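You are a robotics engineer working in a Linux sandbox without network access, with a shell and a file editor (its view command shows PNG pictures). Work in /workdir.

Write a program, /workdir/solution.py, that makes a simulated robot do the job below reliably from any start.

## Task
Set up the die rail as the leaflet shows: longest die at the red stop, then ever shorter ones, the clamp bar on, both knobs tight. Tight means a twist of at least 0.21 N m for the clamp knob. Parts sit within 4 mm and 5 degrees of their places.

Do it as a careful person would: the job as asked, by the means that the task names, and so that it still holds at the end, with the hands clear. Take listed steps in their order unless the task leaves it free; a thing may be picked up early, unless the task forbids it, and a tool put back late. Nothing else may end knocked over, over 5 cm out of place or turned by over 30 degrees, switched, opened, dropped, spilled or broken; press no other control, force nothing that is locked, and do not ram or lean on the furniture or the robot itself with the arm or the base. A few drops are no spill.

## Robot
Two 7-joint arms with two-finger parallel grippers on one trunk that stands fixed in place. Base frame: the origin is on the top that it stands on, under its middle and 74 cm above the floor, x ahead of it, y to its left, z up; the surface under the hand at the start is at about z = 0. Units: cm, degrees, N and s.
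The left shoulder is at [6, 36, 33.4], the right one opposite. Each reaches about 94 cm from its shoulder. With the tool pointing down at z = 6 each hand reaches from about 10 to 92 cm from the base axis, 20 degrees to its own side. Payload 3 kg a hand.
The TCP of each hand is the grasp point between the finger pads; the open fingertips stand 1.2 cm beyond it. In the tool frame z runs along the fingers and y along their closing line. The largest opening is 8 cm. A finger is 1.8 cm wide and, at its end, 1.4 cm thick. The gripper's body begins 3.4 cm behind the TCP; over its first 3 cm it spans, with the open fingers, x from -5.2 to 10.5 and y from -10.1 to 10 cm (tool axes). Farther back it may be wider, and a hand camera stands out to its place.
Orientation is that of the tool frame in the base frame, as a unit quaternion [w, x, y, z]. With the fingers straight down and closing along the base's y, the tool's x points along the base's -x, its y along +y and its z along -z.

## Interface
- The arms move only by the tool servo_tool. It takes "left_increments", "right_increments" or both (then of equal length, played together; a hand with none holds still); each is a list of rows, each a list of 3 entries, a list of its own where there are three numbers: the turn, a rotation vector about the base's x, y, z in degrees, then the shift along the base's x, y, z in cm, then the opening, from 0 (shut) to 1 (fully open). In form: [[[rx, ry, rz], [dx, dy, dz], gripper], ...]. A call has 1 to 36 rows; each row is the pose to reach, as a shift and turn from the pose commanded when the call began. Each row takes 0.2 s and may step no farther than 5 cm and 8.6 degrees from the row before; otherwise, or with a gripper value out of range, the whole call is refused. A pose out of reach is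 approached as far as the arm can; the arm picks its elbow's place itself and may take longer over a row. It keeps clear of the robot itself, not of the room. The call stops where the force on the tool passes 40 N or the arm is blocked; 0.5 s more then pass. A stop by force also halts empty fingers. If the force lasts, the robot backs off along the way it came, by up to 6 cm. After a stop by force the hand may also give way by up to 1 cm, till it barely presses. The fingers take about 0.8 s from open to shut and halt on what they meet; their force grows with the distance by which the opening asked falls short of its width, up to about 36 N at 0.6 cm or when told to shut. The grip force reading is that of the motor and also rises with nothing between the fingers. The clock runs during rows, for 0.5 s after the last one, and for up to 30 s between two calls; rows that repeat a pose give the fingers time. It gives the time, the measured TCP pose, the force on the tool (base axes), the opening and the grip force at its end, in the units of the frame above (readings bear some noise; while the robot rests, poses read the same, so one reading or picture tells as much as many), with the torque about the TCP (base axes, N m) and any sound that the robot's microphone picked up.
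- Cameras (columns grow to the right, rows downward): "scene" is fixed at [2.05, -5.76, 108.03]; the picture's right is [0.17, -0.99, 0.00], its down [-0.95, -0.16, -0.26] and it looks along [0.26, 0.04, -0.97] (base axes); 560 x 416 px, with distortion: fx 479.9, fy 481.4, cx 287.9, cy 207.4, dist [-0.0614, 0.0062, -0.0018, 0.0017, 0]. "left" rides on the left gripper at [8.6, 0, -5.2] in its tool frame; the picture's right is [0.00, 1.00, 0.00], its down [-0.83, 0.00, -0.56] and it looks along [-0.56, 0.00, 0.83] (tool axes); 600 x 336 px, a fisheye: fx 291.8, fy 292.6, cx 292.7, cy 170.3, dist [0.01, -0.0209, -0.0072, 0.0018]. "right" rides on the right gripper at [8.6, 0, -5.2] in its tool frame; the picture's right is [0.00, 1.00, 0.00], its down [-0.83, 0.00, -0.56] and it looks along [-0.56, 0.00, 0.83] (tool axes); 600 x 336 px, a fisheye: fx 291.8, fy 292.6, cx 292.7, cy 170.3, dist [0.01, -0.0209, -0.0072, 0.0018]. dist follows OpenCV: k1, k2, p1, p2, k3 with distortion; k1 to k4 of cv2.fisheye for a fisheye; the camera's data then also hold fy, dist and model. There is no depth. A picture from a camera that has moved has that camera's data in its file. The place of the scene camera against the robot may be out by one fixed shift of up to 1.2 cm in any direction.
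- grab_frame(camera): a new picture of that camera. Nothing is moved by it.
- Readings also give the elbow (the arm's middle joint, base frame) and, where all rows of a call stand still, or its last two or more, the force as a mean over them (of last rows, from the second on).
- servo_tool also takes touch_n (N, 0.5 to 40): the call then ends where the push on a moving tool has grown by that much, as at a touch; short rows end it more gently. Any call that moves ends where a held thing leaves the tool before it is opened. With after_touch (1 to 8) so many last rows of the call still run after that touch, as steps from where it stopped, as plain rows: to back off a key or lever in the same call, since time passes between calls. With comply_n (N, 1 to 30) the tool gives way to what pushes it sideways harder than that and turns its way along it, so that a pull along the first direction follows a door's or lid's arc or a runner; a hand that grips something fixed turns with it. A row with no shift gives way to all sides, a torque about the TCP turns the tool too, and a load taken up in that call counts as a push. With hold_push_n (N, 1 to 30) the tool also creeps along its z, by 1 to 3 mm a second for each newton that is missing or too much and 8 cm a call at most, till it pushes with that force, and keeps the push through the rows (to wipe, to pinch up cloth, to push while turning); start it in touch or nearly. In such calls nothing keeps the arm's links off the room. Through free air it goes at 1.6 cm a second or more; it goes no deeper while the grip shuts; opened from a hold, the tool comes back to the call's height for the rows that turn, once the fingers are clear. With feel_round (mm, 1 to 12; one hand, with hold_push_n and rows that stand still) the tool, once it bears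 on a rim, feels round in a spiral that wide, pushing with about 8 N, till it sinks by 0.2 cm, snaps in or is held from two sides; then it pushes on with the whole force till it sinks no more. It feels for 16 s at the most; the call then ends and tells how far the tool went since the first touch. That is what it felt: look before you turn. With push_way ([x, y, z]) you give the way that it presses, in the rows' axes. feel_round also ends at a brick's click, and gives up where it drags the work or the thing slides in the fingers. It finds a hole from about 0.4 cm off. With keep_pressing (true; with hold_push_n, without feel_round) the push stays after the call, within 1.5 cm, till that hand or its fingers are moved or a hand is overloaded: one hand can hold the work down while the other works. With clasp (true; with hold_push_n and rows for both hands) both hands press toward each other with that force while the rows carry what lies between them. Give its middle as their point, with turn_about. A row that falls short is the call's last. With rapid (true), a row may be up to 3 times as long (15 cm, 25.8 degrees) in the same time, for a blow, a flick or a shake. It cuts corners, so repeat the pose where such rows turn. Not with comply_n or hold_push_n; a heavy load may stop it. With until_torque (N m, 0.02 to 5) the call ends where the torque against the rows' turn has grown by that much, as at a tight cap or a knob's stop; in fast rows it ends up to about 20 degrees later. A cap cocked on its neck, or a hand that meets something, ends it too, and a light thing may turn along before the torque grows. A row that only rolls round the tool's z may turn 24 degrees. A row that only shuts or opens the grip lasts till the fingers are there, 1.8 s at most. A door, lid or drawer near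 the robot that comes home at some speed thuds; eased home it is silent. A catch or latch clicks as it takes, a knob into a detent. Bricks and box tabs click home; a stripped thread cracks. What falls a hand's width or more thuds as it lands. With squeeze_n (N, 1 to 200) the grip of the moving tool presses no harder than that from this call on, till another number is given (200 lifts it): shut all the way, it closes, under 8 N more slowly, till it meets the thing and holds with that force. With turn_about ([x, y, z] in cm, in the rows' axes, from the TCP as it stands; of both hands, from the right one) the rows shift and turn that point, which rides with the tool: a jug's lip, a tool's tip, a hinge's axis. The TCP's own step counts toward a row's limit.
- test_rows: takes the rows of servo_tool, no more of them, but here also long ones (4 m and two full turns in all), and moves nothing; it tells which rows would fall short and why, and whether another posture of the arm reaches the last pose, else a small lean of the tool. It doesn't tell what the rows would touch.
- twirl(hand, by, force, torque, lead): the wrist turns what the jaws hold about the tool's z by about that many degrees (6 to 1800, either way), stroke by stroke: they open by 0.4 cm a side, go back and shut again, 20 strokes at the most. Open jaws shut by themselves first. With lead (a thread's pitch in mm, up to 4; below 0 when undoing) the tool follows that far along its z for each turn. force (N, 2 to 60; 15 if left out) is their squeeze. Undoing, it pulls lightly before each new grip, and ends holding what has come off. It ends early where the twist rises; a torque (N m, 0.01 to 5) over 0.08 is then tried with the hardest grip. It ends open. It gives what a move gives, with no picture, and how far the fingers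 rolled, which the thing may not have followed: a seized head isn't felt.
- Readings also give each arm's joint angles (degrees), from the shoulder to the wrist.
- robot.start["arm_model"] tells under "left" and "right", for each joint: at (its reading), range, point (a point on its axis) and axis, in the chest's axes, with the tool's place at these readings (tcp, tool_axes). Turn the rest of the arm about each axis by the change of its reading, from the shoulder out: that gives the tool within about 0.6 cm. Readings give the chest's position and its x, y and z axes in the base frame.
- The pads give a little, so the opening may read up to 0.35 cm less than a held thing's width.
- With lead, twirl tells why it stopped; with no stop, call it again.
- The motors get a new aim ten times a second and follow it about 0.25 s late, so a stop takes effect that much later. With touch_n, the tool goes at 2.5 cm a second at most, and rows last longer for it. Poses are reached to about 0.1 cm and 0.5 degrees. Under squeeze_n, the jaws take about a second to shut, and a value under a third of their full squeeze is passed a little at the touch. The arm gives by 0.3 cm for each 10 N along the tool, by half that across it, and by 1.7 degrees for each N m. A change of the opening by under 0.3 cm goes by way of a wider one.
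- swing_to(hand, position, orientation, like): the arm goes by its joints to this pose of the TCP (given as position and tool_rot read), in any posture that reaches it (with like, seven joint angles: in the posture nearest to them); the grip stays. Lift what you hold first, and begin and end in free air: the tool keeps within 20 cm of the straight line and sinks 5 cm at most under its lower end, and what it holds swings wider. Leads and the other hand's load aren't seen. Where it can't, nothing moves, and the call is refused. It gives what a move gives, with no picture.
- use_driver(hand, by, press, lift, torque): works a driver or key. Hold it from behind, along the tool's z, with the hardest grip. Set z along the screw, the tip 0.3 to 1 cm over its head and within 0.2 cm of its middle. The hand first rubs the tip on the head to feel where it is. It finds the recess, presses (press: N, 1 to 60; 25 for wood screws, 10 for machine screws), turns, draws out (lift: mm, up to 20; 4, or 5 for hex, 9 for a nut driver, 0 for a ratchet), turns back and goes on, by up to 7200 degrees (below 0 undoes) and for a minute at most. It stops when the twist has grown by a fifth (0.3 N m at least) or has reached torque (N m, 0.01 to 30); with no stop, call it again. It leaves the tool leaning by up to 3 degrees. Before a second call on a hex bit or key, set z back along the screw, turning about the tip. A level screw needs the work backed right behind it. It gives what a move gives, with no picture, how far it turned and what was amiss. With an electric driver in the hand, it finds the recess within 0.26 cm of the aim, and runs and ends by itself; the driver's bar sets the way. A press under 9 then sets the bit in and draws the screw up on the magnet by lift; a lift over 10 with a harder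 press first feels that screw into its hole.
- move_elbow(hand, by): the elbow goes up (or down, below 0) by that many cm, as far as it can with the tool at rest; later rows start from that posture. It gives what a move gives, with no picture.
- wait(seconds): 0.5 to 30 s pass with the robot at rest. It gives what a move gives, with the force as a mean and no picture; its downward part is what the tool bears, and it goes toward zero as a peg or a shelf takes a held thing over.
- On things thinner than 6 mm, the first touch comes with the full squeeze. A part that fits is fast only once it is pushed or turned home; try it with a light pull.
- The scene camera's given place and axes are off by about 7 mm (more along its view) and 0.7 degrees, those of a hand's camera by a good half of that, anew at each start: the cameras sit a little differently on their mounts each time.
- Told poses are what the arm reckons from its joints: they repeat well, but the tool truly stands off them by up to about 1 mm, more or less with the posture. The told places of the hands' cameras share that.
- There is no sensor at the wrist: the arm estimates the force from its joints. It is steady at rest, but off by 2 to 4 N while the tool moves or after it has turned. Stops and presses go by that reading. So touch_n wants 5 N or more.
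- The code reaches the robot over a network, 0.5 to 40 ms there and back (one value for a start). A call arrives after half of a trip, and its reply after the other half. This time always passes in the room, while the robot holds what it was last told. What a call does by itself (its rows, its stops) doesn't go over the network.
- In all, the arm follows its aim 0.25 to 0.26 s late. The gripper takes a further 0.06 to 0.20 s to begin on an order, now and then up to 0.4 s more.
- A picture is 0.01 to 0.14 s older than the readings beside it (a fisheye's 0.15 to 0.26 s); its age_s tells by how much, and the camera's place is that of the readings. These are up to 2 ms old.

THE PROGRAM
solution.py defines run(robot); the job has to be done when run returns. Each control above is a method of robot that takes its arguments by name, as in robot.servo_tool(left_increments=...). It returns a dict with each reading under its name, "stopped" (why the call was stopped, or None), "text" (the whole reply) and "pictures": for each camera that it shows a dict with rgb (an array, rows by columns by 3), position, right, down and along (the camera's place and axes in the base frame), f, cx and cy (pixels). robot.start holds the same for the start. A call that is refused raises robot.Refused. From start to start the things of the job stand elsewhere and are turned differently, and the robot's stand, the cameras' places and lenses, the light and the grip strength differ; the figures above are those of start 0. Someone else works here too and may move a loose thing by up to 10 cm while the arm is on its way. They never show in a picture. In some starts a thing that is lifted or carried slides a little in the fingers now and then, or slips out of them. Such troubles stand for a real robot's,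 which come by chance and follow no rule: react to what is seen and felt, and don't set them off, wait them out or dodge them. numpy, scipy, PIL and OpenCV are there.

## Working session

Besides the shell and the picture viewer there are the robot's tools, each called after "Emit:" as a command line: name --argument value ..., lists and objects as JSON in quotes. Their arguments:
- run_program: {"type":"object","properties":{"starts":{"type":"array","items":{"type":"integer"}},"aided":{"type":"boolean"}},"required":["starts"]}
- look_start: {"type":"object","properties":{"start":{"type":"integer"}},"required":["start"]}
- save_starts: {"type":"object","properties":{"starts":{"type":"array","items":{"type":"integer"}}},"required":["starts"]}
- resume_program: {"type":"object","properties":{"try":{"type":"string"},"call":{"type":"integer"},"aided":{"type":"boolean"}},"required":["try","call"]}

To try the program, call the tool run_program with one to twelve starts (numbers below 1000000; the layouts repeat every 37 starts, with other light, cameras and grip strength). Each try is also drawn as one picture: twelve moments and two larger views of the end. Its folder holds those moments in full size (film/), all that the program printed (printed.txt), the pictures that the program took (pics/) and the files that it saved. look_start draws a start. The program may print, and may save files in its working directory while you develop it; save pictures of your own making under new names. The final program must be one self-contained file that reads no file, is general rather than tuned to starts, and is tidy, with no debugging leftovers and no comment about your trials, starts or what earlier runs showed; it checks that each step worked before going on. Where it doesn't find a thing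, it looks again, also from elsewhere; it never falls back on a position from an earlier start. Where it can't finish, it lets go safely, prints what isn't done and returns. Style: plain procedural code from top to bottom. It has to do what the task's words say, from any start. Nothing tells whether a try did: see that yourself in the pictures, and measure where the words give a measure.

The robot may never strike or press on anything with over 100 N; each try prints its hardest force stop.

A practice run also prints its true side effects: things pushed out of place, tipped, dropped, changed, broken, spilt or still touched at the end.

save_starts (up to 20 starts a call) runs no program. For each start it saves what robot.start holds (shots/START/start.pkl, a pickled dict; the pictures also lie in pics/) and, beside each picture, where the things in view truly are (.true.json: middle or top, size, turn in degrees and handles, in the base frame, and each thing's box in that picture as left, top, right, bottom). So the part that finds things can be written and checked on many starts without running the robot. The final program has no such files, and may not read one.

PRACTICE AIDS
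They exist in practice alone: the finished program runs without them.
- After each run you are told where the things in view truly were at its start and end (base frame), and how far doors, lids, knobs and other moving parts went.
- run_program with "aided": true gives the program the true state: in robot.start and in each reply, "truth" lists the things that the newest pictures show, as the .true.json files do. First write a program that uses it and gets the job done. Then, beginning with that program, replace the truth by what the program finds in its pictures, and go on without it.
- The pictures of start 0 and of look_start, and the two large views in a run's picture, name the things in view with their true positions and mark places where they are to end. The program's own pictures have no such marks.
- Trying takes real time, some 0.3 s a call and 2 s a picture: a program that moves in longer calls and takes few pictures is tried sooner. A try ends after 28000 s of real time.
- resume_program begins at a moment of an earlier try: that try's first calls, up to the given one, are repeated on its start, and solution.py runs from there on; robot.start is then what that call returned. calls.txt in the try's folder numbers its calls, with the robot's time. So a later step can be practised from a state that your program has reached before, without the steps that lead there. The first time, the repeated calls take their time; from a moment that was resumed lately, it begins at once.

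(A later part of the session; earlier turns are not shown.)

```bash
cd /workdir && cat src/p3_see.py src/p4x_fallen.py
```

```text
# ---------------------------------------------------------------- pictures

CAMERA = shift(8.6, 0, -5.2) @ turn("y", -34)


def camera_pose(view):
    return view["told"] @ nudge(state["mount"][view["hand"]])


def project(view, points, camera=None):
    """Pixels of points in a fisheye picture."""
    camera = camera_pose(view) if camera is None else camera
    local = (np.asarray(points) - camera[:3, 3]) @ camera[:3, :3]
    radius = np.hypot(local[..., 0], local[..., 1]) + 1e-12
    angle = np.arctan2(radius, local[..., 2])
    bent = angle * np.polyval(view["lens"], np.minimum(angle ** 2, 1.6))
    return local[..., :2] * (bent / radius)[..., None] * view["focal"] + view["middle"]


def pixel_rays(view):
    """The direction of each pixel in the base frame, and its angle from the camera's axis."""
    rows, columns = view["rgb"].shape[:2]
    flat = (np.stack(np.meshgrid(np.arange(columns), np.arange(rows)), -1) - view["middle"]) / view["focal"]
    bent = norm(flat, axis=2) + 1e-9
    table = np.linspace(0, 1.4, 200)
    angle = np.interp(bent, table * np.polyval(view["lens"], table ** 2), table)
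    rays = np.dstack([flat * (np.sin(angle) / bent)[..., None], np.cos(angle)])
    return rays @ camera_pose(view)[:3, :3].T, angle


def pieces(box_list, longest=4.0):
    """Corners of boxes, cut so short that a fisheye hardly bends them."""
    cut = []
    for low, high in np.asarray(box_list, float):
        axes = [np.linspace(a, b, max(1, round((b - a) / longest - 0.3)) + 1) for a, b in zip(low, high)]
        for spans in itertools.product(*[list(zip(axis, axis[1:])) for axis in axes]):
            cut.append(np.where(CORNERS, np.array(spans)[:, 1], np.array(spans)[:, 0]))
    return np.array(cut)


def paint(mask, pixels):
    for part in np.round(pixels * 16).astype(np.int32):
        cv2.fillConvexPoly(mask, cv2.convexHull(part), 1, shift=4)
    return mask


def grown(mask, pixels):
    disc = cv2.getStructuringElement(cv2.MORPH_ELLIPSE, (2 * abs(pixels) + 1,) * 2)
    return (cv2.dilate if pixels > 0 else cv2.erode)(mask.astype(np.uint8), disc) > 0


def outline(view, corners):
    """The pixels that convex pieces cover."""
    camera = camera_pose(view)
    ahead = ((corners - camera[:3, 3]) @ camera[:3, 2] > 0).all(1)
    return paint(np.zeros(view["rgb"].shape[:2], np.uint8), project(view, corners[ahead])) > 0


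def silhouette(view, things):
    mask = np.zeros(view["rgb"].shape[:2], bool)
    for thing in things:
        mask |= outline(view, carry(thing["pose"], pieces(boxes(thing))))
    return mask


def read_picture(hand, picture):
    """A picture with its camera and, per pixel, what its colour says and whether the robot is in the way."""
    axes = np.array([picture["right"], picture["down"], picture["along"]]).T
    view = {"hand": hand, "rgb": picture["rgb"].astype(np.float32), "tool": pose_of(hand),
            "told": frame(Rotation.from_matrix(axes).as_matrix(), picture["position"]),
            "focal": np.array([picture["f"], picture["fy"]]), "middle": np.array([picture["cx"], picture["cy"]]),
            "lens": np.append(np.asarray(picture["dist"])[::-1], 1)}
    rays, angle = pixel_rays(view)
    eye = camera_pose(view)[:3, 3]
    hidden = outline(view, pieces(ROBOT_BOXES, 8))
    for arm, balls in ((hand, LOWER_BALLS), (OTHER[hand], np.arange(len(BALLS)))):
        for middle, radius in zip(ball_places(arm, joints_of(arm))[balls] - eye, BALL_RADIUS[balls] + 0.6):
            hidden |= rays @ middle > np.sqrt(max(middle @ middle - radius ** 2, 1))
    finger = pieces(FINGER_BOXES) + (0, opening_of(hand) / 2, 0)
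    own = np.concatenate([finger, finger * (1, -1, 1), pieces([((-2, -10, -4.5), (2, 10, -3.3))], 2)])
    own = outline(view, carry(view["tool"], own))
    view["open"] = ~hidden & ~grown(own, 4 if state["rail"] else 14) & (angle < 1.0)

    red, green, blue = np.moveaxis(cv2.GaussianBlur(view["rgb"], (0, 0), 0.7), 2, 0)
    blueness = (blue - red) / (blue + red + 6)
    usable = view["open"] & (rays[..., 2] < -0.2) & (red + green + blue > 60)
    level = np.percentile(blueness[usable], 80) if usable.sum() > 500 else 0.2
    table = usable & (np.abs(blueness - level) < 0.06)
    if table.any():
        level = np.median(blueness[table])
    light = red + green + blue
    view["solid"] = np.clip((level - blueness - 0.05) / 0.06, 0, 1)
    view["light"] = light / (np.median(light[table]) if table.any() else 250)
    plain = (view["open"] * (1 - view["solid"])).astype(np.float32)
    around = cv2.blur(plain * light, (61, 61)) / (cv2.blur(plain, (61, 61)) + 1e-3)
    view["bare"] = plain * np.clip((light / (around + 1) - 0.75) / 0.2, 0, 1)
    tones = cv2.GaussianBlur(np.log(view["rgb"] + 25), (0, 0), 0.7) @ ((0.33, -0.8), (0.33, 0), (0.33, 0.8))
    down, right = np.gradient(tones, axis=(0, 1))
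    power = (right ** 2 + down ** 2).sum(2) + 0.025 ** 2
    view["grain"] = ((right ** 2 - down ** 2).sum(2) / power, 2 * (right * down).sum(2) / power)
    view["soft grain"] = np.dstack([cv2.GaussianBlur(image * view["open"], (0, 0), 1.2) for image in view["grain"]])
    view["red"] = np.clip(((red - green) / (red + green + 12) - 0.2) / 0.15, 0, 1)
    view["yellow"] = np.clip(((green - blue) / (green + blue + 12) - 0.14) / 0.1, 0, 1)
    return view


def take_view(hand):
    order("wait", seconds=0.5)
    order("grab_frame", camera=hand)
    return read_picture(hand, state["now"]["pictures"][hand])


def sample(view, image, points):
    """Values of an image at the pixels of points; not a number where they are not seen."""
    pixels = np.round(project(view, points)).astype(int)
    rows, columns = np.clip(pixels[..., 1], 0, len(image) - 1), np.clip(pixels[..., 0], 0, image.shape[1] - 1)
    seen = (rows == pixels[..., 1]) & (columns == pixels[..., 0]) & view["open"][rows, columns]
    return np.where(seen, image[rows, columns], np.nan)


# ---------------------------------------------------------------- fitting edges

DIE_PROFILE = [(0.55, 0), (0.64, 0.25), (0.64, 1.2), (1.5, 1.2), (1.5, 2), (0.8, 2), (0.8, 5.2), (0.5, 5.2)]


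def ring(radius, z, count, x=0.0, y=0.0):
    points = np.array([(x + radius * np.cos(a), y + radius * np.sin(a), z)
                       for a in np.linspace(0, 2 * np.pi, count + 1)])
    return list(zip(points, points[1:]))


def box_edges(box):
    corners = np.where(CORNERS, box[1], box[0])
    return [(corners[i], corners[j]) for i, j in itertools.combinations(range(8), 2) if i ^ j in (1, 2, 4)]


def edges(thing):
    """The sharp edges of a thing in its own frame, as pairs of ends."""
    kind, parts = thing["kind"], boxes(thing)
    if kind == "die":
        half = thing["length"] / 2
        profile = DIE_PROFILE + [(0, 4.72)] + [(-y, z) for y, z in DIE_PROFILE[::-1]]
        lines = [((-half, y, z), (half, y, z)) for y, z in profile if z != 0.25]
        lines += [((x, *a), (x, *b)) for a, b in zip(profile, profile[1:] + profile[:1]) for x in (-half, half)]
    elif kind == "rail":
        lines = [line for box in parts[2:5] for line in box_edges(box)]
        lines += [line for line in box_edges(((-4.45, -19, 0), (2.24, 19, RAIL_TOP))) if line[1][2] > 0]
        lines += [((x, -12.5, RAIL_TOP), (x, 12.5, RAIL_TOP)) for x in (-0.65, 0.65)]
    elif kind == "bar":
        lines = box_edges(parts[0]) + ring(0.45, 1, 10, y=STUD_Y) + ring(0.45, 1, 10, y=-STUD_Y)
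    elif kind == "knob":
        lines = ring(KNOB_CAP, KNOB_HEIGHT + 0.02, 36) + ring(KNOB_BOSS, 0.06, 36)
    else:
        lines = [line for box in parts[:2] for line in box_edges(box) if line[1][2] > 0]
    return np.array(lines, float)


def sight_boxes(thing):
    """Boxes that lie within a thing, to tell what it hides."""
    parts = boxes(thing)
    if thing["kind"] == "die":
        half = thing["length"] / 2
        parts[0, :, 1], parts[2, 1, 2] = (-0.55, 0.55), 4.72
        walls = [((-half, y - 0.15, 4), (half, y + 0.15, DIE_HEIGHT)) for y in (-0.65, 0.65)]
        parts = np.concatenate([parts, walls, [((-half, -0.64, 0.25), (half, 0.64, 1.3))]])
    return parts


def hidden_by(thing, points, eye, margin):
    """Which points lie behind a thing, seen from the eye."""
    back = inv(thing["pose"])
    points, eye = carry(back, points), carry(back, eye)
    hidden = np.zeros(len(points), bool)
    towards = eye - points + 1e-9
    for low, high in sight_boxes(thing):
        first, second = (low - margin - points) / towards, (high + margin - points) / towards
        enter, leave = np.minimum(first, second).max(1), np.maximum(first, second).min(1)
        hidden |= (enter < leave) & (leave > 0) & (enter < 1)
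    return hidden


def edge_points(thing, index, share):
    lines = edges(thing)[index]
    return lines[:, 0] + share[:, None] * (lines[:, 1] - lines[:, 0])


def visible_edges(view, thing, others, farthest):
    """Points on the edges of a thing that a picture shows: the edge, the share along it, pixel and direction."""
    lines = edges(thing)
    eye = camera_pose(view)[:3, 3]
    spacing = np.clip(norm(thing["pose"][:3, 3] - eye) / 100, 0.1, 0.4)
    counts = np.maximum(1, norm(lines[:, 1] - lines[:, 0], axis=1) / spacing).astype(int)
    index = np.repeat(np.arange(len(lines)), counts)
    share = np.concatenate([(np.arange(count) + 0.5) / count for count in counts])
    points = carry(thing["pose"], edge_points(thing, index, share))
    along = (lines[index, 1] - lines[index, 0]) @ thing["pose"][:3, :3].T
    pixels = project(view, points)
    tangent = project(view, points + 0.01 * along / norm(along, axis=1)[:, None]) - pixels
    keep = ~hidden_by(thing, points, eye, -0.02) & (norm(points - eye, axis=1) < farthest)
    keep &= ~np.isnan(sample(view, view["solid"], points)) & (norm(tangent, axis=1) > 0.02)
    for other in others:
        keep &= ~hidden_by(other, points, eye, 0.1)
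    tangent /= norm(tangent, axis=1)[:, None]
    kept = np.flatnonzero(keep)
    pairs = kept[cKDTree(pixels[kept]).query_pairs(2.5, output_type="ndarray")]
    crowded = (index[pairs[:, 0]] != index[pairs[:, 1]]) & (np.abs((tangent[pairs].prod(1)).sum(1)) > 0.95)
    keep[pairs[crowded & (norm(np.diff(points[pairs], axis=1)[:, 0], axis=1) > 1.3 * spacing)]] = False
    return index[keep], share[keep], pixels[keep], tangent[keep]


def agreement(views, thing, others):
    """How well the pictures show the edges of a thing: 1 if they have them all, about 0 by chance."""
    found = [np.zeros(0)]
    for view in views:
        _, _, pixels, tangent = visible_edges(view, thing, others, 60)
        straight, slanting = (map_coordinates(image, pixels[:, ::-1].T, order=1) for image in view["grain"])
        found.append(straight * (tangent[:, 1] ** 2 - tangent[:, 0] ** 2) - 2 * slanting * tangent.prod(1))
    found = np.concatenate(found)
    return found.sum() / max(len(found), 40)


def best_offsets(views, trials, offsets, others, bias=0.0):
    """Trial things, each at the offset where its edges lie best on those of the pictures; the best first.

    A bias favours earlier trials and smaller offsets.
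    """
    found = []
    for rank, thing in enumerate(trials):
        total, count = np.zeros(len(offsets)), 0
        for view in views:
            index, share, _, tangent = (part[::2] for part in visible_edges(view, thing, others, 60))
            pixels = project(view, carry(thing["pose"], edge_points(thing, index, share)) + offsets[:, None])
            columns, rows = np.clip(np.round(pixels).astype(int), 0, np.array(view["open"].shape[::-1]) - 1).T
            wanted = np.stack([tangent[:, 1] ** 2 - tangent[:, 0] ** 2, -2 * tangent.prod(1)], 1)
            total += np.einsum("poi,pi->o", view["soft grain"][rows, columns], wanted)
            count += len(index)
        scores = total / max(count, 20) - bias * (rank / 4 + norm(offsets, axis=1))
        found.append((scores.max(), {**thing, "pose": shift(*offsets[scores.argmax()]) @ thing["pose"]}))
    return [thing for _, thing in sorted(found, key=lambda option: -option[0])]


def lattice(*axes):
    return np.array(list(itertools.product(*axes)), float)


def match_edges(view, thing, others, search, farthest):
    """For points on the visible edges of a thing: where the picture shows the edge, and its normal."""
    index, share, pixels, tangent = visible_edges(view, thing, others, farthest)
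    normal = tangent[:, ::-1] * (1, -1)
    steps = np.arange(-search - 1.5, search + 1.6, 0.5)
    spots = pixels[:, None, None] + steps[:, None, None] * normal[:, None, None]
    spots = spots + np.array([-1, 0, 1])[:, None] * tangent[:, None, None]
    rgb = np.stack([map_coordinates(view["rgb"][..., i], spots[..., ::-1].reshape(-1, 2).T, order=1, mode="nearest")
                    .reshape(spots.shape[:3]).mean(2) for i in range(3)], -1)
    slope = 2 * gaussian_filter1d(rgb @ ((0.5, -1.2), (0.5, 0), (0.5, 1.2)), 1.3, axis=1, order=1)
    strength = norm(slope, axis=2)
    peak = (strength > np.roll(strength, 1, 1)) & (strength >= np.roll(strength, -1, 1)) & (strength > 3.5)
    merit = np.where(peak & (np.abs(steps) <= search), np.sqrt(strength) * np.exp(-(steps / search) ** 2), 0)
    best = np.clip(merit.argmax(1), 1, len(steps) - 2)
    before, top, after = (strength[np.arange(len(best)), best + i] for i in (-1, 0, 1))
    offset = steps[best] + 0.25 * (before - after) / (before - 2 * top + after - 1e-9)
    found = merit.max(1, initial=0) > 0
    return index[found], share[found], (pixels + offset[:, None] * normal)[found], normal[found], len(found)


def solve(misses, start, spread, scale):
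    """Robust least squares with a prior; misses() gives pixel errors for the values."""
    values = start.copy()
    errors = misses(values)
    slopes = np.stack([(misses(values + 1e-3 * unit) - errors) / 1e-3 for unit in np.eye(len(values))], 1)
    for _ in range(5):
        now = errors + slopes @ (values - start)
        weights = 1 / (1 + (now / scale) ** 2)
        normal = slopes.T @ (weights[:, None] * slopes) + np.diag(2 / spread ** 2)
        values = values - np.linalg.solve(normal, slopes.T @ (weights * now) + 2 * values / spread ** 2)
    return values


def fit_edges(views, thing, moved, spread, searches=(6, 4, 3, 2, 2), others=(), farthest=60):
    """Fit moved(thing, values) to the pictures; returns it and the share of its edges that were met."""
    if not views:
        return thing, 0
    spread = np.array(spread, float)
    values = np.zeros(len(spread))
    for search in searches:
        matches = [(view, match_edges(view, moved(thing, values), others, search, farthest)) for view in views]

        def misses(values):
            trial = moved(thing, values)
            return np.concatenate([
                ((project(view, carry(trial["pose"], edge_points(trial, index, share))) - pixels) * normal).sum(1)
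                for view, (index, share, pixels, normal, _) in matches])

        values = solve(misses, values, spread, max(0.7, search / 3))
    wanted = sum(match[4] for _, match in matches)
    return moved(thing, values), (np.abs(misses(values)) < 1).sum() / max(wanted, 30)


def slid(thing, values):
    """A thing moved on the table by x, y and a turn; a fourth value lengthens a die."""
    middle = centre(thing)
    pose = shift(*(middle + (*values[:2], 0))) @ turn("z", values[2]) @ shift(*-middle) @ thing["pose"]
    if len(values) < 4:
        return {**thing, "pose": pose}
    rise = abs(pose[2, 0]) * values[3] / 2
    return {**thing, "pose": shift(z=rise) @ pose, "length": thing["length"] + values[3]}


def tumbled(thing, values):
    """A thing shifted and turned about its middle in all six ways."""
    middle = centre(thing)
    return {**thing, "pose": shift(*middle) @ nudge(values) @ shift(*-middle) @ thing["pose"]}


def off_centre(views):
    """How far to the side the pictures of one hand show the middle between its open fingers."""
    across = np.linspace(-6.6, 6.6, 661)
    points = lattice([0.9], across, np.arange(-0.5, 1.2, 0.1)).reshape(len(across), -1, 3)
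    profile = np.mean([map_coordinates(view["light"], project(view, carry(view["tool"], points)).T[::-1], order=1)
                       for view in views], (0, 1))
    steep = np.abs(gaussian_filter1d(profile, 1.5, order=1)) * (np.abs(across) > 3.3)
    return across[np.convolve(steep, steep, "same").argmax()] / 2


def calibrate(views, rail, mounts):
    """Fit the rail and how each camera sits on its hand to pictures; returns both and each picture's error."""
    spread = np.array([3, 3, 5] + [0.15] * 12)
    values = np.concatenate([np.zeros(3), *mounts])

    def adopt(values):
        state["mount"] = {"left": values[3:9], "right": values[9:]}
        return slid(rail, values[:3])

    def errors(values):
        pose = adopt(values)["pose"]
        return [((project(view, carry(pose, edge_points(rail, index, share))) - pixels) * normal).sum(1)
                for view, (index, share, pixels, normal, _) in zip(views, matches)]

    for search in (7, 6, 5, 4, 3, 2, 2):
        matches = [match_edges(view, adopt(values), [], search, 55) for view in views]
        values = solve(lambda values: np.concatenate(errors(values)), values, spread, max(0.8, search / 3))
    matches = [match_edges(view, adopt(values), [], 4, 55) for view in views]
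    medians = [np.median(np.abs(error)) if len(error) else np.inf for error in errors(values)]
    return adopt(values), values[3:].reshape(2, 6), medians


# ---------------------------------------------------------------- finding a part that has fallen

def evidence(thing, view, known):
    """Per pixel: how much better a missing die or knob explains it than what is known."""
    image = die_evidence(view, known)
    clear = view["open"] & ~grown(silhouette(view, [other for other in known if other["kind"] in ("die", "knob")]), 1)
    bar = silhouette(view, [other for other in known if other["kind"] == "bar"])
    image = np.where(grown(bar, -2) & clear, 0.7 - 1.4 * view["yellow"], image)
    if thing["kind"] == "die":
        return image
    dark = np.maximum(np.clip((0.8 - view["light"]) / 0.25, 0, 1), view["red"])
    tops = pieces([((-3.1, -12, RAIL_TOP), (-0.8, 12, RAIL_TOP)), ((0.8, -12, RAIL_TOP), (2.1, 12, RAIL_TOP))])
    on_rail = outline(view, carry(state["rail"]["pose"], tops)) & clear & ~bar
    return np.where(on_rail, 2 * dark - 1, np.where(image > 0, image * (1.3 * dark - 0.3), image))


def posed(thing, values):
    """A thing from the place of its middle, the way it leans, how far, and its turn about its own axis."""
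    pose = shift(*values[:3]) @ turn("z", values[3]) @ turn("y", values[4]) @ turn("z", values[5])
    return {**thing, "pose": pose @ shift(*-centre({**thing, "pose": np.eye(4)}))}


def middle_of(views, images, spot):
    """The middle of what the images show above a spot."""
    cells = spot + lattice(np.arange(-4, 4.1, 0.5), np.arange(-4, 4.1, 0.5), np.arange(0.5, 10, 0.5))
    shown = sum(np.nan_to_num(sample(view, cv2.blur(image, (9, 9)), cells)) for view, image in zip(views, images))
    return cells[shown >= shown.max() - 0.2 * abs(shown.max())].mean(0)


def fallen_knob(knob, views, spot, known):
    """A knob that lies in any way about a spot, from its dark outline and its red cap, and how sure that is."""
    def cap_gain(knob):
        cap = carry(knob["pose"], np.array(ring(KNOB_CAP, KNOB_HEIGHT, 12))[:, 0])
        facing = [view for view in views if (camera_pose(view)[:3, 3] - cap[0]) @ knob["pose"][:3, 2] > 0]
        return gains(facing, [view["open"] * (2 * view["red"] - 1) for view in facing], cap[None, None])[0]

    images = [evidence(knob, view, known) for view in views]
    middle = middle_of(views, images, spot)
    rests = [(0, 0), (0, 180)] + list(itertools.product(range(0, 360, 15), (60, 90)))
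    fits = [climb(views, images, lambda values: posed(knob, (*values, *rest, 0)), [middle], (0.6, 0.6, 0.6))
            for rest in rests]
    found, _ = max(fits, key=lambda fit: fit[1] + 2 * cap_gain(fit[0]))
    note("knobs", centre(found).round(1), round(found["pose"][2, 2], 2), round(filled(views, images, found), 2))
    return found, filled(views, images, found) / 0.18


def fallen_die(die, views, spot, known):
    """A die that lies in any way about a spot, from its outline and its edges, and how sure that is."""
    images = [evidence(die, view, known) for view in views]
    middle = middle_of(views, images, spot)
    fits = []
    for _ in range(12):
        starts = [(*middle, *angles) for angles in state["random"].uniform(0, 360, (60, 3))]
        fits.append(climb(views, images, lambda values: posed(die, values), starts, [0.6] * 3 + [18] * 3, rounds=22))
    roughs = [fit for fit, _ in sorted(fits, key=lambda fit: -fit[1])[:8]]
    others = around(roughs[0], known)
    hosts = [host for host in others
             if host["kind"] in ("rail", "holder") and box_gaps(spot, obstacles([host], [])).min() < 3]
    steps = np.arange(-4.4, 4.41, 0.2)
    for floor in [0] + [boxes(host)[0, 1, 2] for host in hosts]:
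        trials = [resting_die(rest, (*spot[:2], yaw, die["length"]), floor)
                  for rest in RESTS["die"] for yaw in range(0, 180 if rest == "foot" else 360, 6)]
        roughs += best_offsets(views, trials, lattice(steps, steps, [0]), [])[:5]
    for host in hosts:
        slotted = slotted_die(host, (carry(inv(host["pose"]), spot)[1], die["length"]))
        roughs += best_offsets(views, [slotted], steps[:, None] * host["pose"][:3, 1], others)
    fits = [fit_edges(views, rough, tumbled, [0.3] * 3 + [5] * 3, (5, 4, 3, 2, 2), others)[0] for rough in roughs]
    solid = obstacles(others, [])
    fits = [(fit, agreement(views, fit, others) / 0.44) for fit in fits
            if lowest(fit) > -0.4 and cloud_gap(carry(fit["pose"], box_surface(boxes(fit), 1)), solid) > -0.4]
    note("dies", name(die), spot.round(1), sorted([round(merit * 0.44, 2) for _, merit in fits])[::-1][:8])
    return max(fits + [(die, 0)], key=lambda fit: fit[1])
```

```bash
cd /workdir && cat src/p4_find.py src/p5_look.py
```

```text
# ---------------------------------------------------------------- finding things by their silhouettes

GRID = np.stack(np.meshgrid(np.arange(0, 72, 0.5), np.arange(-90, 90, 0.5), [0], indexing="ij"), -1)[:, :, 0]
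RESTS = {"die": {"foot": np.eye(4), "side": turn("x", 102.3), "end": turn("y", 90)},
         "knob": {tilt: turn("y", tilt) for tilt in (0, 15, 60, 90, 105, 180)},
         "bar": {"foot": np.eye(4)}}


def votes(views, images, height):
    """For each spot of the table, at a height: the mean of the images there, and how many show it."""
    seen = np.array([sample(view, image, GRID + (0, 0, height)) for view, image in zip(views, images)])
    count = (~np.isnan(seen)).sum(0)
    return (np.nansum(seen, 0) / np.maximum(count, 1)).astype(np.float32), count


def peaks(score, least, apart, most):
    """The best spots of a map over the table."""
    score, found = score.copy(), []
    while len(found) < most and score.max() > least:
        found.append(GRID.reshape(-1, 3)[score.argmax()])
        score[norm(GRID - found[-1], axis=2) < apart] = -np.inf
    return found


def gains(views, images, corners):
    """For many trial shapes: the sum of the images within their silhouettes."""
    total = np.zeros(len(corners))
    for view, image in zip(views, images):
        pixels = project(view, corners)
        low = np.maximum(np.floor(pixels.min((0, 1, 2))).astype(int) - 1, 0)
        high = np.ceil(pixels.max((0, 1, 2))).astype(int) + 2
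        patch = image[low[1]:max(high[1], 0), low[0]:max(high[0], 0)].astype(np.float32)
        if not patch.any():
            continue
        zoom = 2 if patch.size < 12000 else 1
        patch = cv2.resize(patch, None, fx=zoom, fy=zoom) / zoom ** 2
        for i, trial in enumerate((pixels - low + 0.5) * zoom - 0.5):
            mask = paint(np.zeros(patch.shape, np.uint8), trial)
            total[i] += cv2.mean(patch, mask)[0] * cv2.countNonZero(mask)
    return total


def climb(views, images, build, starts, spread, tops=1, rounds=12):
    """Search for the values for which build(values) covers most of the images; returns it and that gain."""
    starts = np.array(starts, float)
    first = build(starts[0])
    long_parts = None if first["kind"] in ("die", "knob") else pieces(boxes(first)[:4], 9)

    def scores(trials):
        things = [build(values) for values in trials]
        return gains(views, images, np.array([
            carry(thing["pose"], box_corners(thing) if long_parts is None else long_parts) for thing in things]))

    results = []
    for values in starts[np.argsort(-scores(starts))[:tops]]:
        for size in np.geomspace(1, 0.08, rounds):
            steps = state["random"].normal(0, size, (7, len(values))) * spread
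            trials = np.vstack([values, values + steps, values - steps])
            score = scores(trials)
            values = trials[score.argmax()]
        results.append((score.max(), values))
    gain, values = max(results, key=lambda result: result[0])
    return build(values), gain


def filled(views, images, thing):
    """The mean of the images within the silhouette of a thing."""
    values = np.concatenate([image[silhouette(view, [thing]) & view["open"]] for view, image in zip(views, images)])
    return values.mean() if len(values) > 30 else -1


def standing(kind, values, height=0.0):
    return {"kind": kind, "pose": shift(*values[:2], height) @ turn("z", values[2])}


def resting(thing, rotation, x, y, floor=0.0):
    """A thing, turned so, with its middle over x and y and its lowest corner on a floor."""
    turned = {**thing, "pose": rotation}
    middle = centre(turned)
    return {**thing, "pose": shift(x - middle[0], y - middle[1], floor - lowest(turned)) @ rotation}


def resting_die(rest, values, floor=0.0):
    """A die in one of its ways to rest, from x, y, its turn and its length."""
    die = {"kind": "die", "length": float(np.clip(values[3], 1.3, 7.3))}
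    return resting(die, turn("z", values[2]) @ RESTS["die"][rest], *values[:2], floor)


def slotted_die(host, values):
    """A die in the slot of the rail or of a holder, from its place along it and its length."""
    height = SEAT_Z if host["kind"] == "rail" else 1.0
    return {"kind": "die", "length": float(np.clip(values[1], 1.3, 7.3)), "slot": True,
            "pose": host["pose"] @ shift(0, np.clip(values[0], -12, 12), height) @ turn("z", 90)}


def find_table(views):
    """For each spot of the grid: how far it lies within the table top."""
    solid, count = votes(views, [view["solid"] for view in views], 0)
    blue = grown(grown((solid < 0.3) & (count > 0), -2), 2)
    hull = cv2.convexHull(np.argwhere(blue)[:, ::-1].astype(np.int32))
    top = cv2.fillConvexPoly(np.zeros(blue.shape, np.uint8), hull, 1)
    return 0.5 * cv2.distanceTransform(np.pad(top, 1), cv2.DIST_L2, 5)[1:-1, 1:-1]


def on_table(points, margin):
    cells = np.clip(np.round((points[..., :2] - GRID[0, 0, :2]) / 0.5).astype(int), 0, np.array(GRID.shape[:2]) - 1)
    return state["table"][cells[..., 0], cells[..., 1]] > margin


def unexplained(view, things):
    """The pixels whose rays end on the table and meet none of the things."""
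    rays, _ = pixel_rays(view)
    eye = camera_pose(view)[:3, 3]
    ground = eye[:2] - rays[..., :2] * eye[2] / np.minimum(rays[..., 2:], -1e-3)
    free = view["open"] & on_table(ground, 1.2) & ~grown(silhouette(view, things), 1)
    for thing in things:
        if thing["kind"] == "leaflet":
            prop = carry(thing["pose"] @ turn("y", -LEAFLET_LEAN), pieces([((4, -22, 0), (21, 22, 7)),
                                                                           ((11, -22, 0), (21, 22, 26))], 9))
            free &= ~outline(view, prop) & ~grown(silhouette(view, [thing]), 5)
    return free


def find_rail(views):
    images = [np.where(view["open"], 2 * view["solid"] * (1 - view["yellow"]) - 1, 0) for view in views]
    red, _ = votes(views, [view["red"] for view in views], STOP_TOP - 0.2)
    best = (None, 0)
    for spot in peaks(cv2.blur(red, (3, 3)), 0.25, 3, 5):
        starts = [(*(spot[:2] - spin(2, angle)[:2, :2] @ (0.7, 13.5)), angle) for angle in range(-40, 41, 8)]
        found = climb(views, images, lambda values: standing("rail", values), starts, (0.5, 0.7, 3), rounds=8)
        stop = carry(found[0]["pose"], (0.7, 13.5, 0))
        if found[1] > best[1] and norm(stop - spot) < 2 and filled(views, images, found[0]) > 0.6:
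            best = found
    return best[0]


def find_leaflet(views, known):
    def build(values):
        leaflet = standing("leaflet", values)
        return {**leaflet, "pose": leaflet["pose"] @ turn("y", LEAFLET_LEAN)}

    images = [np.where(view["open"] & ~silhouette(view, known),
                       np.where(view["light"] > 1.1, view["solid"], 0.3 * view["solid"]) * 2 - 1, 0) for view in views]
    starts = [(x, y, 0) for x in range(44, 66, 5) for y in range(-45, 46, 9)]
    leaflet, _ = climb(views, images, build, starts, (2, 3, 6), rounds=16)
    return [leaflet] if filled(views, images, leaflet) > 0.2 else []


def find_bar(views, known):
    """The bar, flat on the table as a rule; after a setback it may lie on other things, and askew."""
    def moved(thing, values):
        return {**thing, "pose": thing["pose"] @ nudge(values)}

    mirrors = [thing for thing in known if thing["kind"] in ("die", "leaflet")]
    images = [view["open"] * np.where(silhouette(view, mirrors), 0.3, 1) * (2 * view["yellow"] - 1) for view in views]
    options = []
    for height in (0, 1.5, 3, 4.5, 5.6, SEAT_Z + DIE_HEIGHT) if state["setbacks"] else (0,):
        yellow, count = votes(views, images, height + BAR_THICKNESS)
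        _, labels, sizes, _ = cv2.connectedComponentsWithStats(((yellow > 0.1) & (count > 0)).astype(np.uint8))
        if len(sizes) > 1 and sizes[1:, 4].max() > 60:
            spots = GRID[labels == 1 + sizes[1:, 4].argmax()][:, :2]
            start = (*spots.mean(0), heading(np.linalg.eigh(np.cov(spots.T))[1][:, 0]))
            options.append(climb(views, images, lambda values: standing("bar", values, height), [start], (0.4, 1.5, 1)))
    if not options:
        return []
    bar, gain = max(options, key=lambda option: option[1])
    if state["setbacks"]:
        askew, more = climb(views, images, lambda values: moved(bar, values), [np.zeros(6)], (0.4, 1, 0.6, 3, 15, 1), 1, 25)
        askew, _ = fit_edges(views, askew, moved, (0.5, 0.5, 0.5, 2, 10, 1), (4, 3, 2, 2), known)
        if lowest(bar) > 0.1 or (more > 1.03 * gain and centre(askew)[2] > 0.9):
            bar = askew
    return [bar] if filled(views, images, bar) > 0.3 else []


def find_upright_knobs(views, known):
    free = [view["open"] & ~grown(silhouette(view, known), 1) for view in views]
    red, _ = votes(views, [np.where(mask, view["red"], np.nan) for view, mask in zip(views, free)], KNOB_HEIGHT)
    knobs = [fit_edges(views, standing("knob", (*spot[:2], 0)), slid, (1, 1, 0.01), (3, 2, 2), known)[0]
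             for spot in peaks(cv2.blur(red, (3, 3)), 0.45, 2.5, 3)]
    return [knob for knob in knobs if agreement(nearest_views(views, centre(knob), 4), knob, known) > 0.4]


def find_holders(views, known):
    holders = []
    while len(holders) < 3:
        images = [np.where(unexplained(view, known + holders),
                           view["solid"] * np.where(view["light"] < 0.8, 2, 1.3) - 1, np.nan) for view in views]
        dark, _ = votes(views, images, 2)
        images = [np.nan_to_num(image) for image in images]
        spots = peaks(cv2.blur(dark, (9, 9)), 0.2, 6, 3)
        starts = [(*(spot[:2] + spin(2, angle)[:2, 1] * along), angle)
                  for spot in spots for angle in range(-90, 90, 12) for along in (-6, 0, 6)]
        if not starts:
            break
        holder, _ = climb(views, images, lambda values: standing("holder", values), starts, (1, 2, 5), 2, 14)
        if filled(views, images, holder) < 0.45:
            break
        holders.append(fit_edges(views, holder, slid, (0.3, 0.3, 1), (2, 2), known)[0])
    return holders


def die_evidence(view, known):
    """Per pixel: how much better a die explains it than what is known so far."""
    image = np.where(unexplained(view, known), 1.3 * view["solid"] - 0.3, 0)
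    rest = grown(silhouette(view, [thing for thing in known if thing["kind"] != "holder"]), 1)
    for holder in [thing for thing in known if thing["kind"] == "holder"]:
        mask = grown(silhouette(view, [holder]), -1) & view["open"] & ~rest
        if mask.sum() > 100:
            lighter = view["light"] / np.percentile(view["light"][mask], 55)
            image[mask] = np.clip((lighter[mask] - 1.3) * 2.5, -0.2, 1)
    return image - 0.5 * view["bare"] - 0.5 * cv2.erode(view["bare"], np.ones((3, 3)))


def nearest_views(views, point, count):
    seeing = [view for view in views if not np.isnan(sample(view, view["solid"], point))]
    return sorted(seeing, key=lambda view: norm(camera_pose(view)[:3, 3] - point))[:count]


def likely_spots(views, images, least, most):
    """The spots of the table above which most of the images show something."""
    maps = [votes(views, images, height) for height in (0.8, 1.7, 3, 4.4, 5.6)]
    score = np.max([cv2.blur(mean * count, (2, 2)) for mean, count in maps], 0)
    return peaks(np.where(state["table"] > 0, score, 0), least, 3.5, most)


def find_dies(views, known, most):
    """Dies on the table and in slots, the plainest first; their lengths are as measured."""
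    dies, searched = [], {}
    while len(dies) < most:
        for view in views:
            view["evidence"] = die_evidence(view, known + dies)
        for spot in likely_spots(views, [view["evidence"] for view in views], 1.2, most + 3 - len(dies)):
            if not any(norm(spot - old) < 2 for old in searched):
                searched[tuple(spot)] = die_at(nearest_views(views, spot + (0, 0, 3), 7), spot, known + dies)
        options = [found for found in searched.values() if found]
        if not options:
            break
        dies.append(max(options, key=lambda found: found[1])[0])
        searched = {spot: found for spot, found in searched.items() if norm(spot - centre(dies[-1])) > 9}
    for die in dies:
        others = around(die, known + dies)
        die.update(fit_die_edges(nearest_views(views, centre(die), 6), die, others, (3, 2, 2, 2)))
    return dies


def around(thing, things):
    """The others that stand near enough to hide some of a thing."""
    return [other for other in things
            if other is not thing and box_gaps(centre(thing), obstacles([other], [])).min() < 12]


def fit_die_edges(views, die, others, searches=(3, 2, 2)):
    return fit_edges(views, die, slid, (0.3, 0.3, 0.3 if "slot" in die else 10, 0.3), searches, others)[0]


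def die_at(views, spot, known):
    """The die that best explains the pictures about a spot, and how well; None if there is none."""
    if len(views) < 2:
        return None
    weights = [min(norm(camera_pose(view)[:3, 3] - spot) / 40, 1) ** 2 for view in views]
    images = [view["evidence"] * weight for view, weight in zip(views, weights)]
    options = []
    for rest, sizes in itertools.product(RESTS["die"], ((1.6, 2.2, 3), (4, 5.5, 7))):
        starts = [(*(spot[:2] + spin(2, angle)[:2, :2] @ off), angle, length)
                  for length in sizes for off in ((0, 0), (0, 1), (0, -1), (length / 4, 0), (-length / 4, 0))
                  for angle in range(0, 180 if rest == "foot" else 360, 30)]
        options.append(climb(views, images, lambda values: resting_die(rest, values), starts, (0.7, 0.7, 14, 0.6)))
    solid = obstacles(known)
    options = [(die, gain) for die, gain in options
               if cloud_gap(carry(die["pose"], box_surface(boxes(die), 1)), solid) > -0.4]
    for host in [thing for thing in known if thing["kind"] in ("holder", "rail")]:
        across, along, _ = carry(inv(host["pose"]), spot)
        if abs(across) < 3 and abs(along) < 14:
            starts = [(along + off, length) for off in range(-3, 4) for length in DIE_LENGTHS]
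            options.append(climb(views, images, lambda values: slotted_die(host, values), starts, (0.5, 0.5), 2))
    least = max([150] + [0.6 * gain for _, gain in options])
    best = (0, None)
    for rough in [die for die, gain in options if gain > least]:
        others = around(rough, known)
        turns = range(0, 180, 20) if upright(rough) and rough["length"] < 4.5 else (0, 12, -12, 180)
        for angle in [0] if "slot" in rough else turns:
            die = fit_die_edges(views[:5], slid(rough, (0, 0, angle)), others)
            edged = agreement(views[:5], die, others)
            gain = gains(views, images, carry(die["pose"], box_corners(die))[None])[0]
            if edged > 0.25 and gain > least:
                best = max(best, (edged ** 2 * np.sqrt(gain), die), key=lambda option: option[0])
    return best[::-1] if best[1] else None


# ---------------------------------------------------------------- looking

SURVEY = ((20, 0, 12), (42, 17, -10), (22, 34, 10), (42, 51, -10), (22, 64, 10))


def viewpoint(point, distance, yaw, lean):
    """The tool's pose when its camera looks at a point; at a lean of -34 the fingers point straight down."""
    return shift(*point) @ turn("z", yaw) @ turn("y", lean) @ shift(z=distance) @ DOWN @ inv(CAMERA)


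def views_from(hands, poses):
    """A picture from the handiest of some poses, in a list that is empty if none can be reached."""
    solid = obstacles(state["things"])
    options = [(*best_posture(hand, [pose], solid), hand) for pose in poses for hand in hands
               if hand_gap(pose, state["grip"][hand], solid) > 3.5]
    for posture, _, hand in sorted(options, key=lambda option: option[1])[:3]:
        if posture is not None:
            try:
                park(OTHER[hand])
                swing(hand, posture)
            except Setback:
                continue
            return [take_view(hand)]
    return []


def survey():
    """Pictures of the whole table; after a setback they are taken from other places."""
    views = []
    for hand, side in (("left", 1), ("right", -1)):
        for x, y, lean in SURVEY:
            dx, dy = state["random"].uniform(-5, 5, 2) * min(state["setbacks"], 1)
            views += views_from([hand], [shift(x + dx, y * side + dy, 42) @ turn("y", -lean) @ DOWN @ inv(CAMERA)])
    if len(views) < 6:
        raise Setback("the arms can't get to look over the table")
    return views


def measure_rail(views):
    """Find the rail and calibrate both cameras on it; returns the added pictures."""
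    rail = find_rail(views)
    if rail is None:
        raise Setback("the rail is not to be seen")
    rail, mounts, _ = calibrate(views, rail, np.zeros((2, 6)))
    state["things"] = [rail] + find_leaflet(views, [rail])
    close = []
    for hand, side in (("right", -1), ("left", 1)):
        point = carry(rail["pose"], (-1, 12 * side, RAIL_TOP))
        for yaw, lean, distance in ((90, -34, 19), (0, 0, 21), (-90, -34, 19)):
            close += views_from([hand], [viewpoint(point, distance + min(state["setbacks"], 5), yaw, lean)])
    if len(close) < 4:
        raise Setback("the arms can't get to look at the rail")
    mounts[:, 0] -= [off_centre([view for view in views + close if view["hand"] == hand]) for hand in HANDS]
    # A picture may lock on to the wrong one of two parallel edges, so the fit sets out from several places.
    starts = mounts + state["random"].normal(0, 1, (8, 2, 6)) * (0.1, 0.3, 0.3, 0, 0, 0)
    fits = [calibrate(close + views, rail, start) for start in [mounts, *starts]]
    rail, mounts, errors = min(fits, key=lambda fit: sum(fit[2][:len(close)]))
    note("calibrate", np.round(errors[:len(close)], 2))
    if max(errors[:len(close)]) > 0.8 + 0.1 * state["setbacks"]:
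        raise Setback("the pictures of the rail do not agree")
    state.update(rail=rail, mount=dict(zip(HANDS, mounts)))
    state["things"][0] = rail
    return close


def still_there(die, views):
    """Whether a loose die is where it was last known; its place is corrected."""
    near, others = nearest_views(views, centre(die), 5), around(die, state["things"])
    die.update(fit_edges(near, die, slid, (0.3, 0.3, 3), (3, 2, 2), others)[0])
    note("there", die, die, agreement(near, die, others), near[:1])
    return agreement(near, die, others) > 0.25


def resize(die, length):
    die.update(slid(die, (0, 0, 0, length - die["length"])), length=length)


def missing_parts():
    """The dies and knobs whose place is not known."""
    lengths = [thing.get("length") for thing in state["things"]]
    knobs = len(things_of("knob") + things_of("knob", True))
    return ([{"kind": "die", "length": length} for length in DIE_LENGTHS if length not in lengths]
            + [{"kind": "knob"} for _ in range(2 - knobs)])


def search(views):
    """Look closely for missing parts: where the pictures hint at them, then along the rail and the holders."""
    missing = missing_parts()
    spots = likely_spots(views, [evidence(missing[0], view, state["things"]) for view in views], 0.8, len(missing) + 2)
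    spots += [carry(state["rail"]["pose"], (-1, along, 0)) for along in (0, 8, -8, 16, -16)]
    spots += [carry(holder["pose"], (0, along, 0)) for holder in things_of("holder") for along in (0, 8, -8)]
    note("spots", np.round(spots)[:, :2].tolist())
    while spots and missing_parts():
        close = []
        for yaw in range(0, 360, 90):
            close += views_from(HANDS, [viewpoint(spots[0] + (0, 0, 2), 25, yaw + off, lean)
                                        for off in (0, 25, -25) for lean in (-45, -30)])
        while close and missing_parts():
            options = [(fallen_die if thing["kind"] == "die" else fallen_knob)(thing, close, spots[0], state["things"])
                       for thing in missing_parts()]
            sure = [option for option in options if option[1] > 1]
            if not sure:
                break
            state["things"].append(max(sure, key=lambda option: (option[0]["kind"] == "die", option[1]))[0])
        spots.pop(0)


def take_stock():
    """Look over the table and find everything that is not yet fitted."""
    views = survey()
    state["table"] = find_table(views)
    if not state["rail"]:
        views += measure_rail(views)
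    known = [state["rail"]] + find_leaflet(views, [state["rail"]])
    known += [thing for thing in state["things"] if thing.get("fitted")]
    known += [die for die in things_of("die") if not die.get("lost") and still_there(die, views)]
    if not things_of("bar", True):
        known += find_bar(views, known)
    known += find_upright_knobs(views, known)[:2 - len(things_of("knob", True))]
    state["things"] = known + find_holders(views, known)

    lengths = [thing["length"] for thing in missing_parts() if thing["kind"] == "die"]
    for holder in things_of("holder") if missing_parts() else []:
        views += views_from(HANDS, [viewpoint(centre(holder), 33, heading(holder["pose"][:, 0]) + yaw, -50)
                                    for yaw in (0, 20, -20, 180, 160, 200)])
    if len(lengths) > 2:
        dies = find_dies(views, state["things"], len(lengths))
        misfits = np.abs(np.subtract.outer([die["length"] for die in dies], lengths)) ** 2
        for i, j in zip(*linear_sum_assignment(np.minimum(misfits, 0.3))):
            if misfits[i, j] < 0.25:
                resize(dies[i], lengths[j])
                state["things"].append(dies[i])
    if missing_parts():
        search(views)
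    note("stock", [])
    if missing_parts():
        state["vain searches"] += 1
        check_row()
        raise Setback(f"the {name(missing_parts()[0])} is not to be seen")
    if not things_of("bar") + things_of("bar", True):
        raise Setback("the bar is not to be seen")


def locate(thing, view):
    """Correct the place of a thing that rests from a close picture."""
    others = around(thing, state["things"])
    steps = np.arange(-1, 1.01, 0.1)
    offsets = lattice(steps, steps * (2.5 if thing["kind"] == "bar" else 1), [0])
    turns = (0, 4, -4, 8, -8, 12, -12) if thing["kind"] != "knob" else (0,)
    rough = best_offsets([view], [slid(thing, (0, 0, angle)) for angle in turns], offsets, others, 0.02)[0]
    fits = [fit_edges([view], start, slid, (1, 1, 10), (6, 4, 3, 2, 2), others)[0] for start in (thing, rough)]
    merit, found = max([(agreement([view], fit, others), fit) for fit in fits], key=lambda option: option[0])
    note("locate", thing, found, merit, [view])
    if merit < 0.38:
        thing["lost"] = True
        raise Setback(f"the {name(thing)} is not where it was")
    thing["pose"] = found["pose"]


def check_length(die, view):
    """Measure a die in a close picture; if it was taken for another, the two change their roles."""
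    others = around(die, state["things"])
    measured = fit_edges([view], die, slid, (1, 1, 10, 1), (8, 6, 4, 3, 2, 2), others)[0]["length"]
    meant, twin = die["length"], min(things_of("die"), key=lambda other: abs(other["length"] - measured))
    note("length", meant, round(measured, 2))
    if twin is not die and abs(twin["length"] - measured) < 0.17:
        resize(die, twin["length"])
        resize(twin, meant)
        raise Setback(f"the die taken for the {name(twin)} is the {name(die)}")


def check_hold(hand, view, may_pivot=True):
    """Correct how the held thing sits in the fingers; returns whether it could be made out."""
    def moved(thing, values):
        return {**thing, "pose": view["tool"] @ nudge(values) @ inv(view["tool"]) @ thing["pose"]}

    def fit(start, searches):
        spread = (0.06, 0.05, 0.06, 0.3, 1 if may_pivot else 0.1, 0.1)
        found, _ = fit_edges([view], start, moved, spread, searches)
        return found, agreement([view], found, [])

    thing = state["held"][hand]
    meant = {**thing, "pose": view["tool"] @ thing["in_hand"]}
    axes = view["tool"][:3, :3].T
    centred = best_offsets([view], [meant], lattice([0], np.arange(-0.3, 0.31, 0.03), [0]) @ axes, [], 0.1)[0]
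    found, merit = fit(centred, (10, 6, 4, 3, 2, 2))
    if may_pivot:
        offsets = lattice(np.arange(-1, 1.01, 0.08), [0], np.arange(-0.8, 1.6, 0.08)) @ axes
        trials = [moved(centred, (0, 0, 0, 0, tilt, 0)) for tilt in sorted(range(-30, 31, 3), key=abs)]
        other, more = fit(best_offsets([view], trials, offsets, [], 0.02)[0], (4, 3, 2, 2))
        if more > max(merit + 0.04, 0.3):
            found, merit = other, more
    note("hold", meant, found, merit, [view])
    if merit > 0.16:
        thing["in_hand"] = inv(view["tool"]) @ found["pose"]
    return merit > 0.16


def rail_seen(view, before=None):
    """The pose of the rail as this picture shows it, which includes the arm's own error here."""
    rail, held = state["rail"], state["held"][view["hand"]]
    before = rail["pose"] if before is None else before
    others = all_but(rail, held) + ([{**held, "pose": view["tool"] @ held["in_hand"]}] if held else [])
    fits = [fit_edges([view], {**rail, "pose": before @ shift(x)}, slid, (0.1, 0.1, 0.02), (4, 3, 2, 2), others, 26)
            for x in (0, 0.25, -0.25)]
    found, share = max(fits, key=lambda fit: round(fit[1], 1))
    note("rail", rail, found, share, [view])
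    return found["pose"] if share > 0.5 else before


def sits(thing, view, tolerance=0.4):
    """Whether a picture shows a thing at its place on the rail."""
    def moved(thing, values):
        return {**thing, "pose": shift(*values) @ thing["pose"]}

    meant = {**thing, "pose": rail_seen(view) @ inv(state["rail"]["pose"]) @ thing["pose"]}
    found, _ = fit_edges([view], meant, moved, (0.05, 0.1, 0.1), (6, 4, 3, 2, 2), all_but(thing))
    merit = agreement([view], found, all_but(thing))
    note("seated", meant, found, merit, [view])
    return merit > 0.25 and norm(centre(found) - centre(meant)) < tolerance
```

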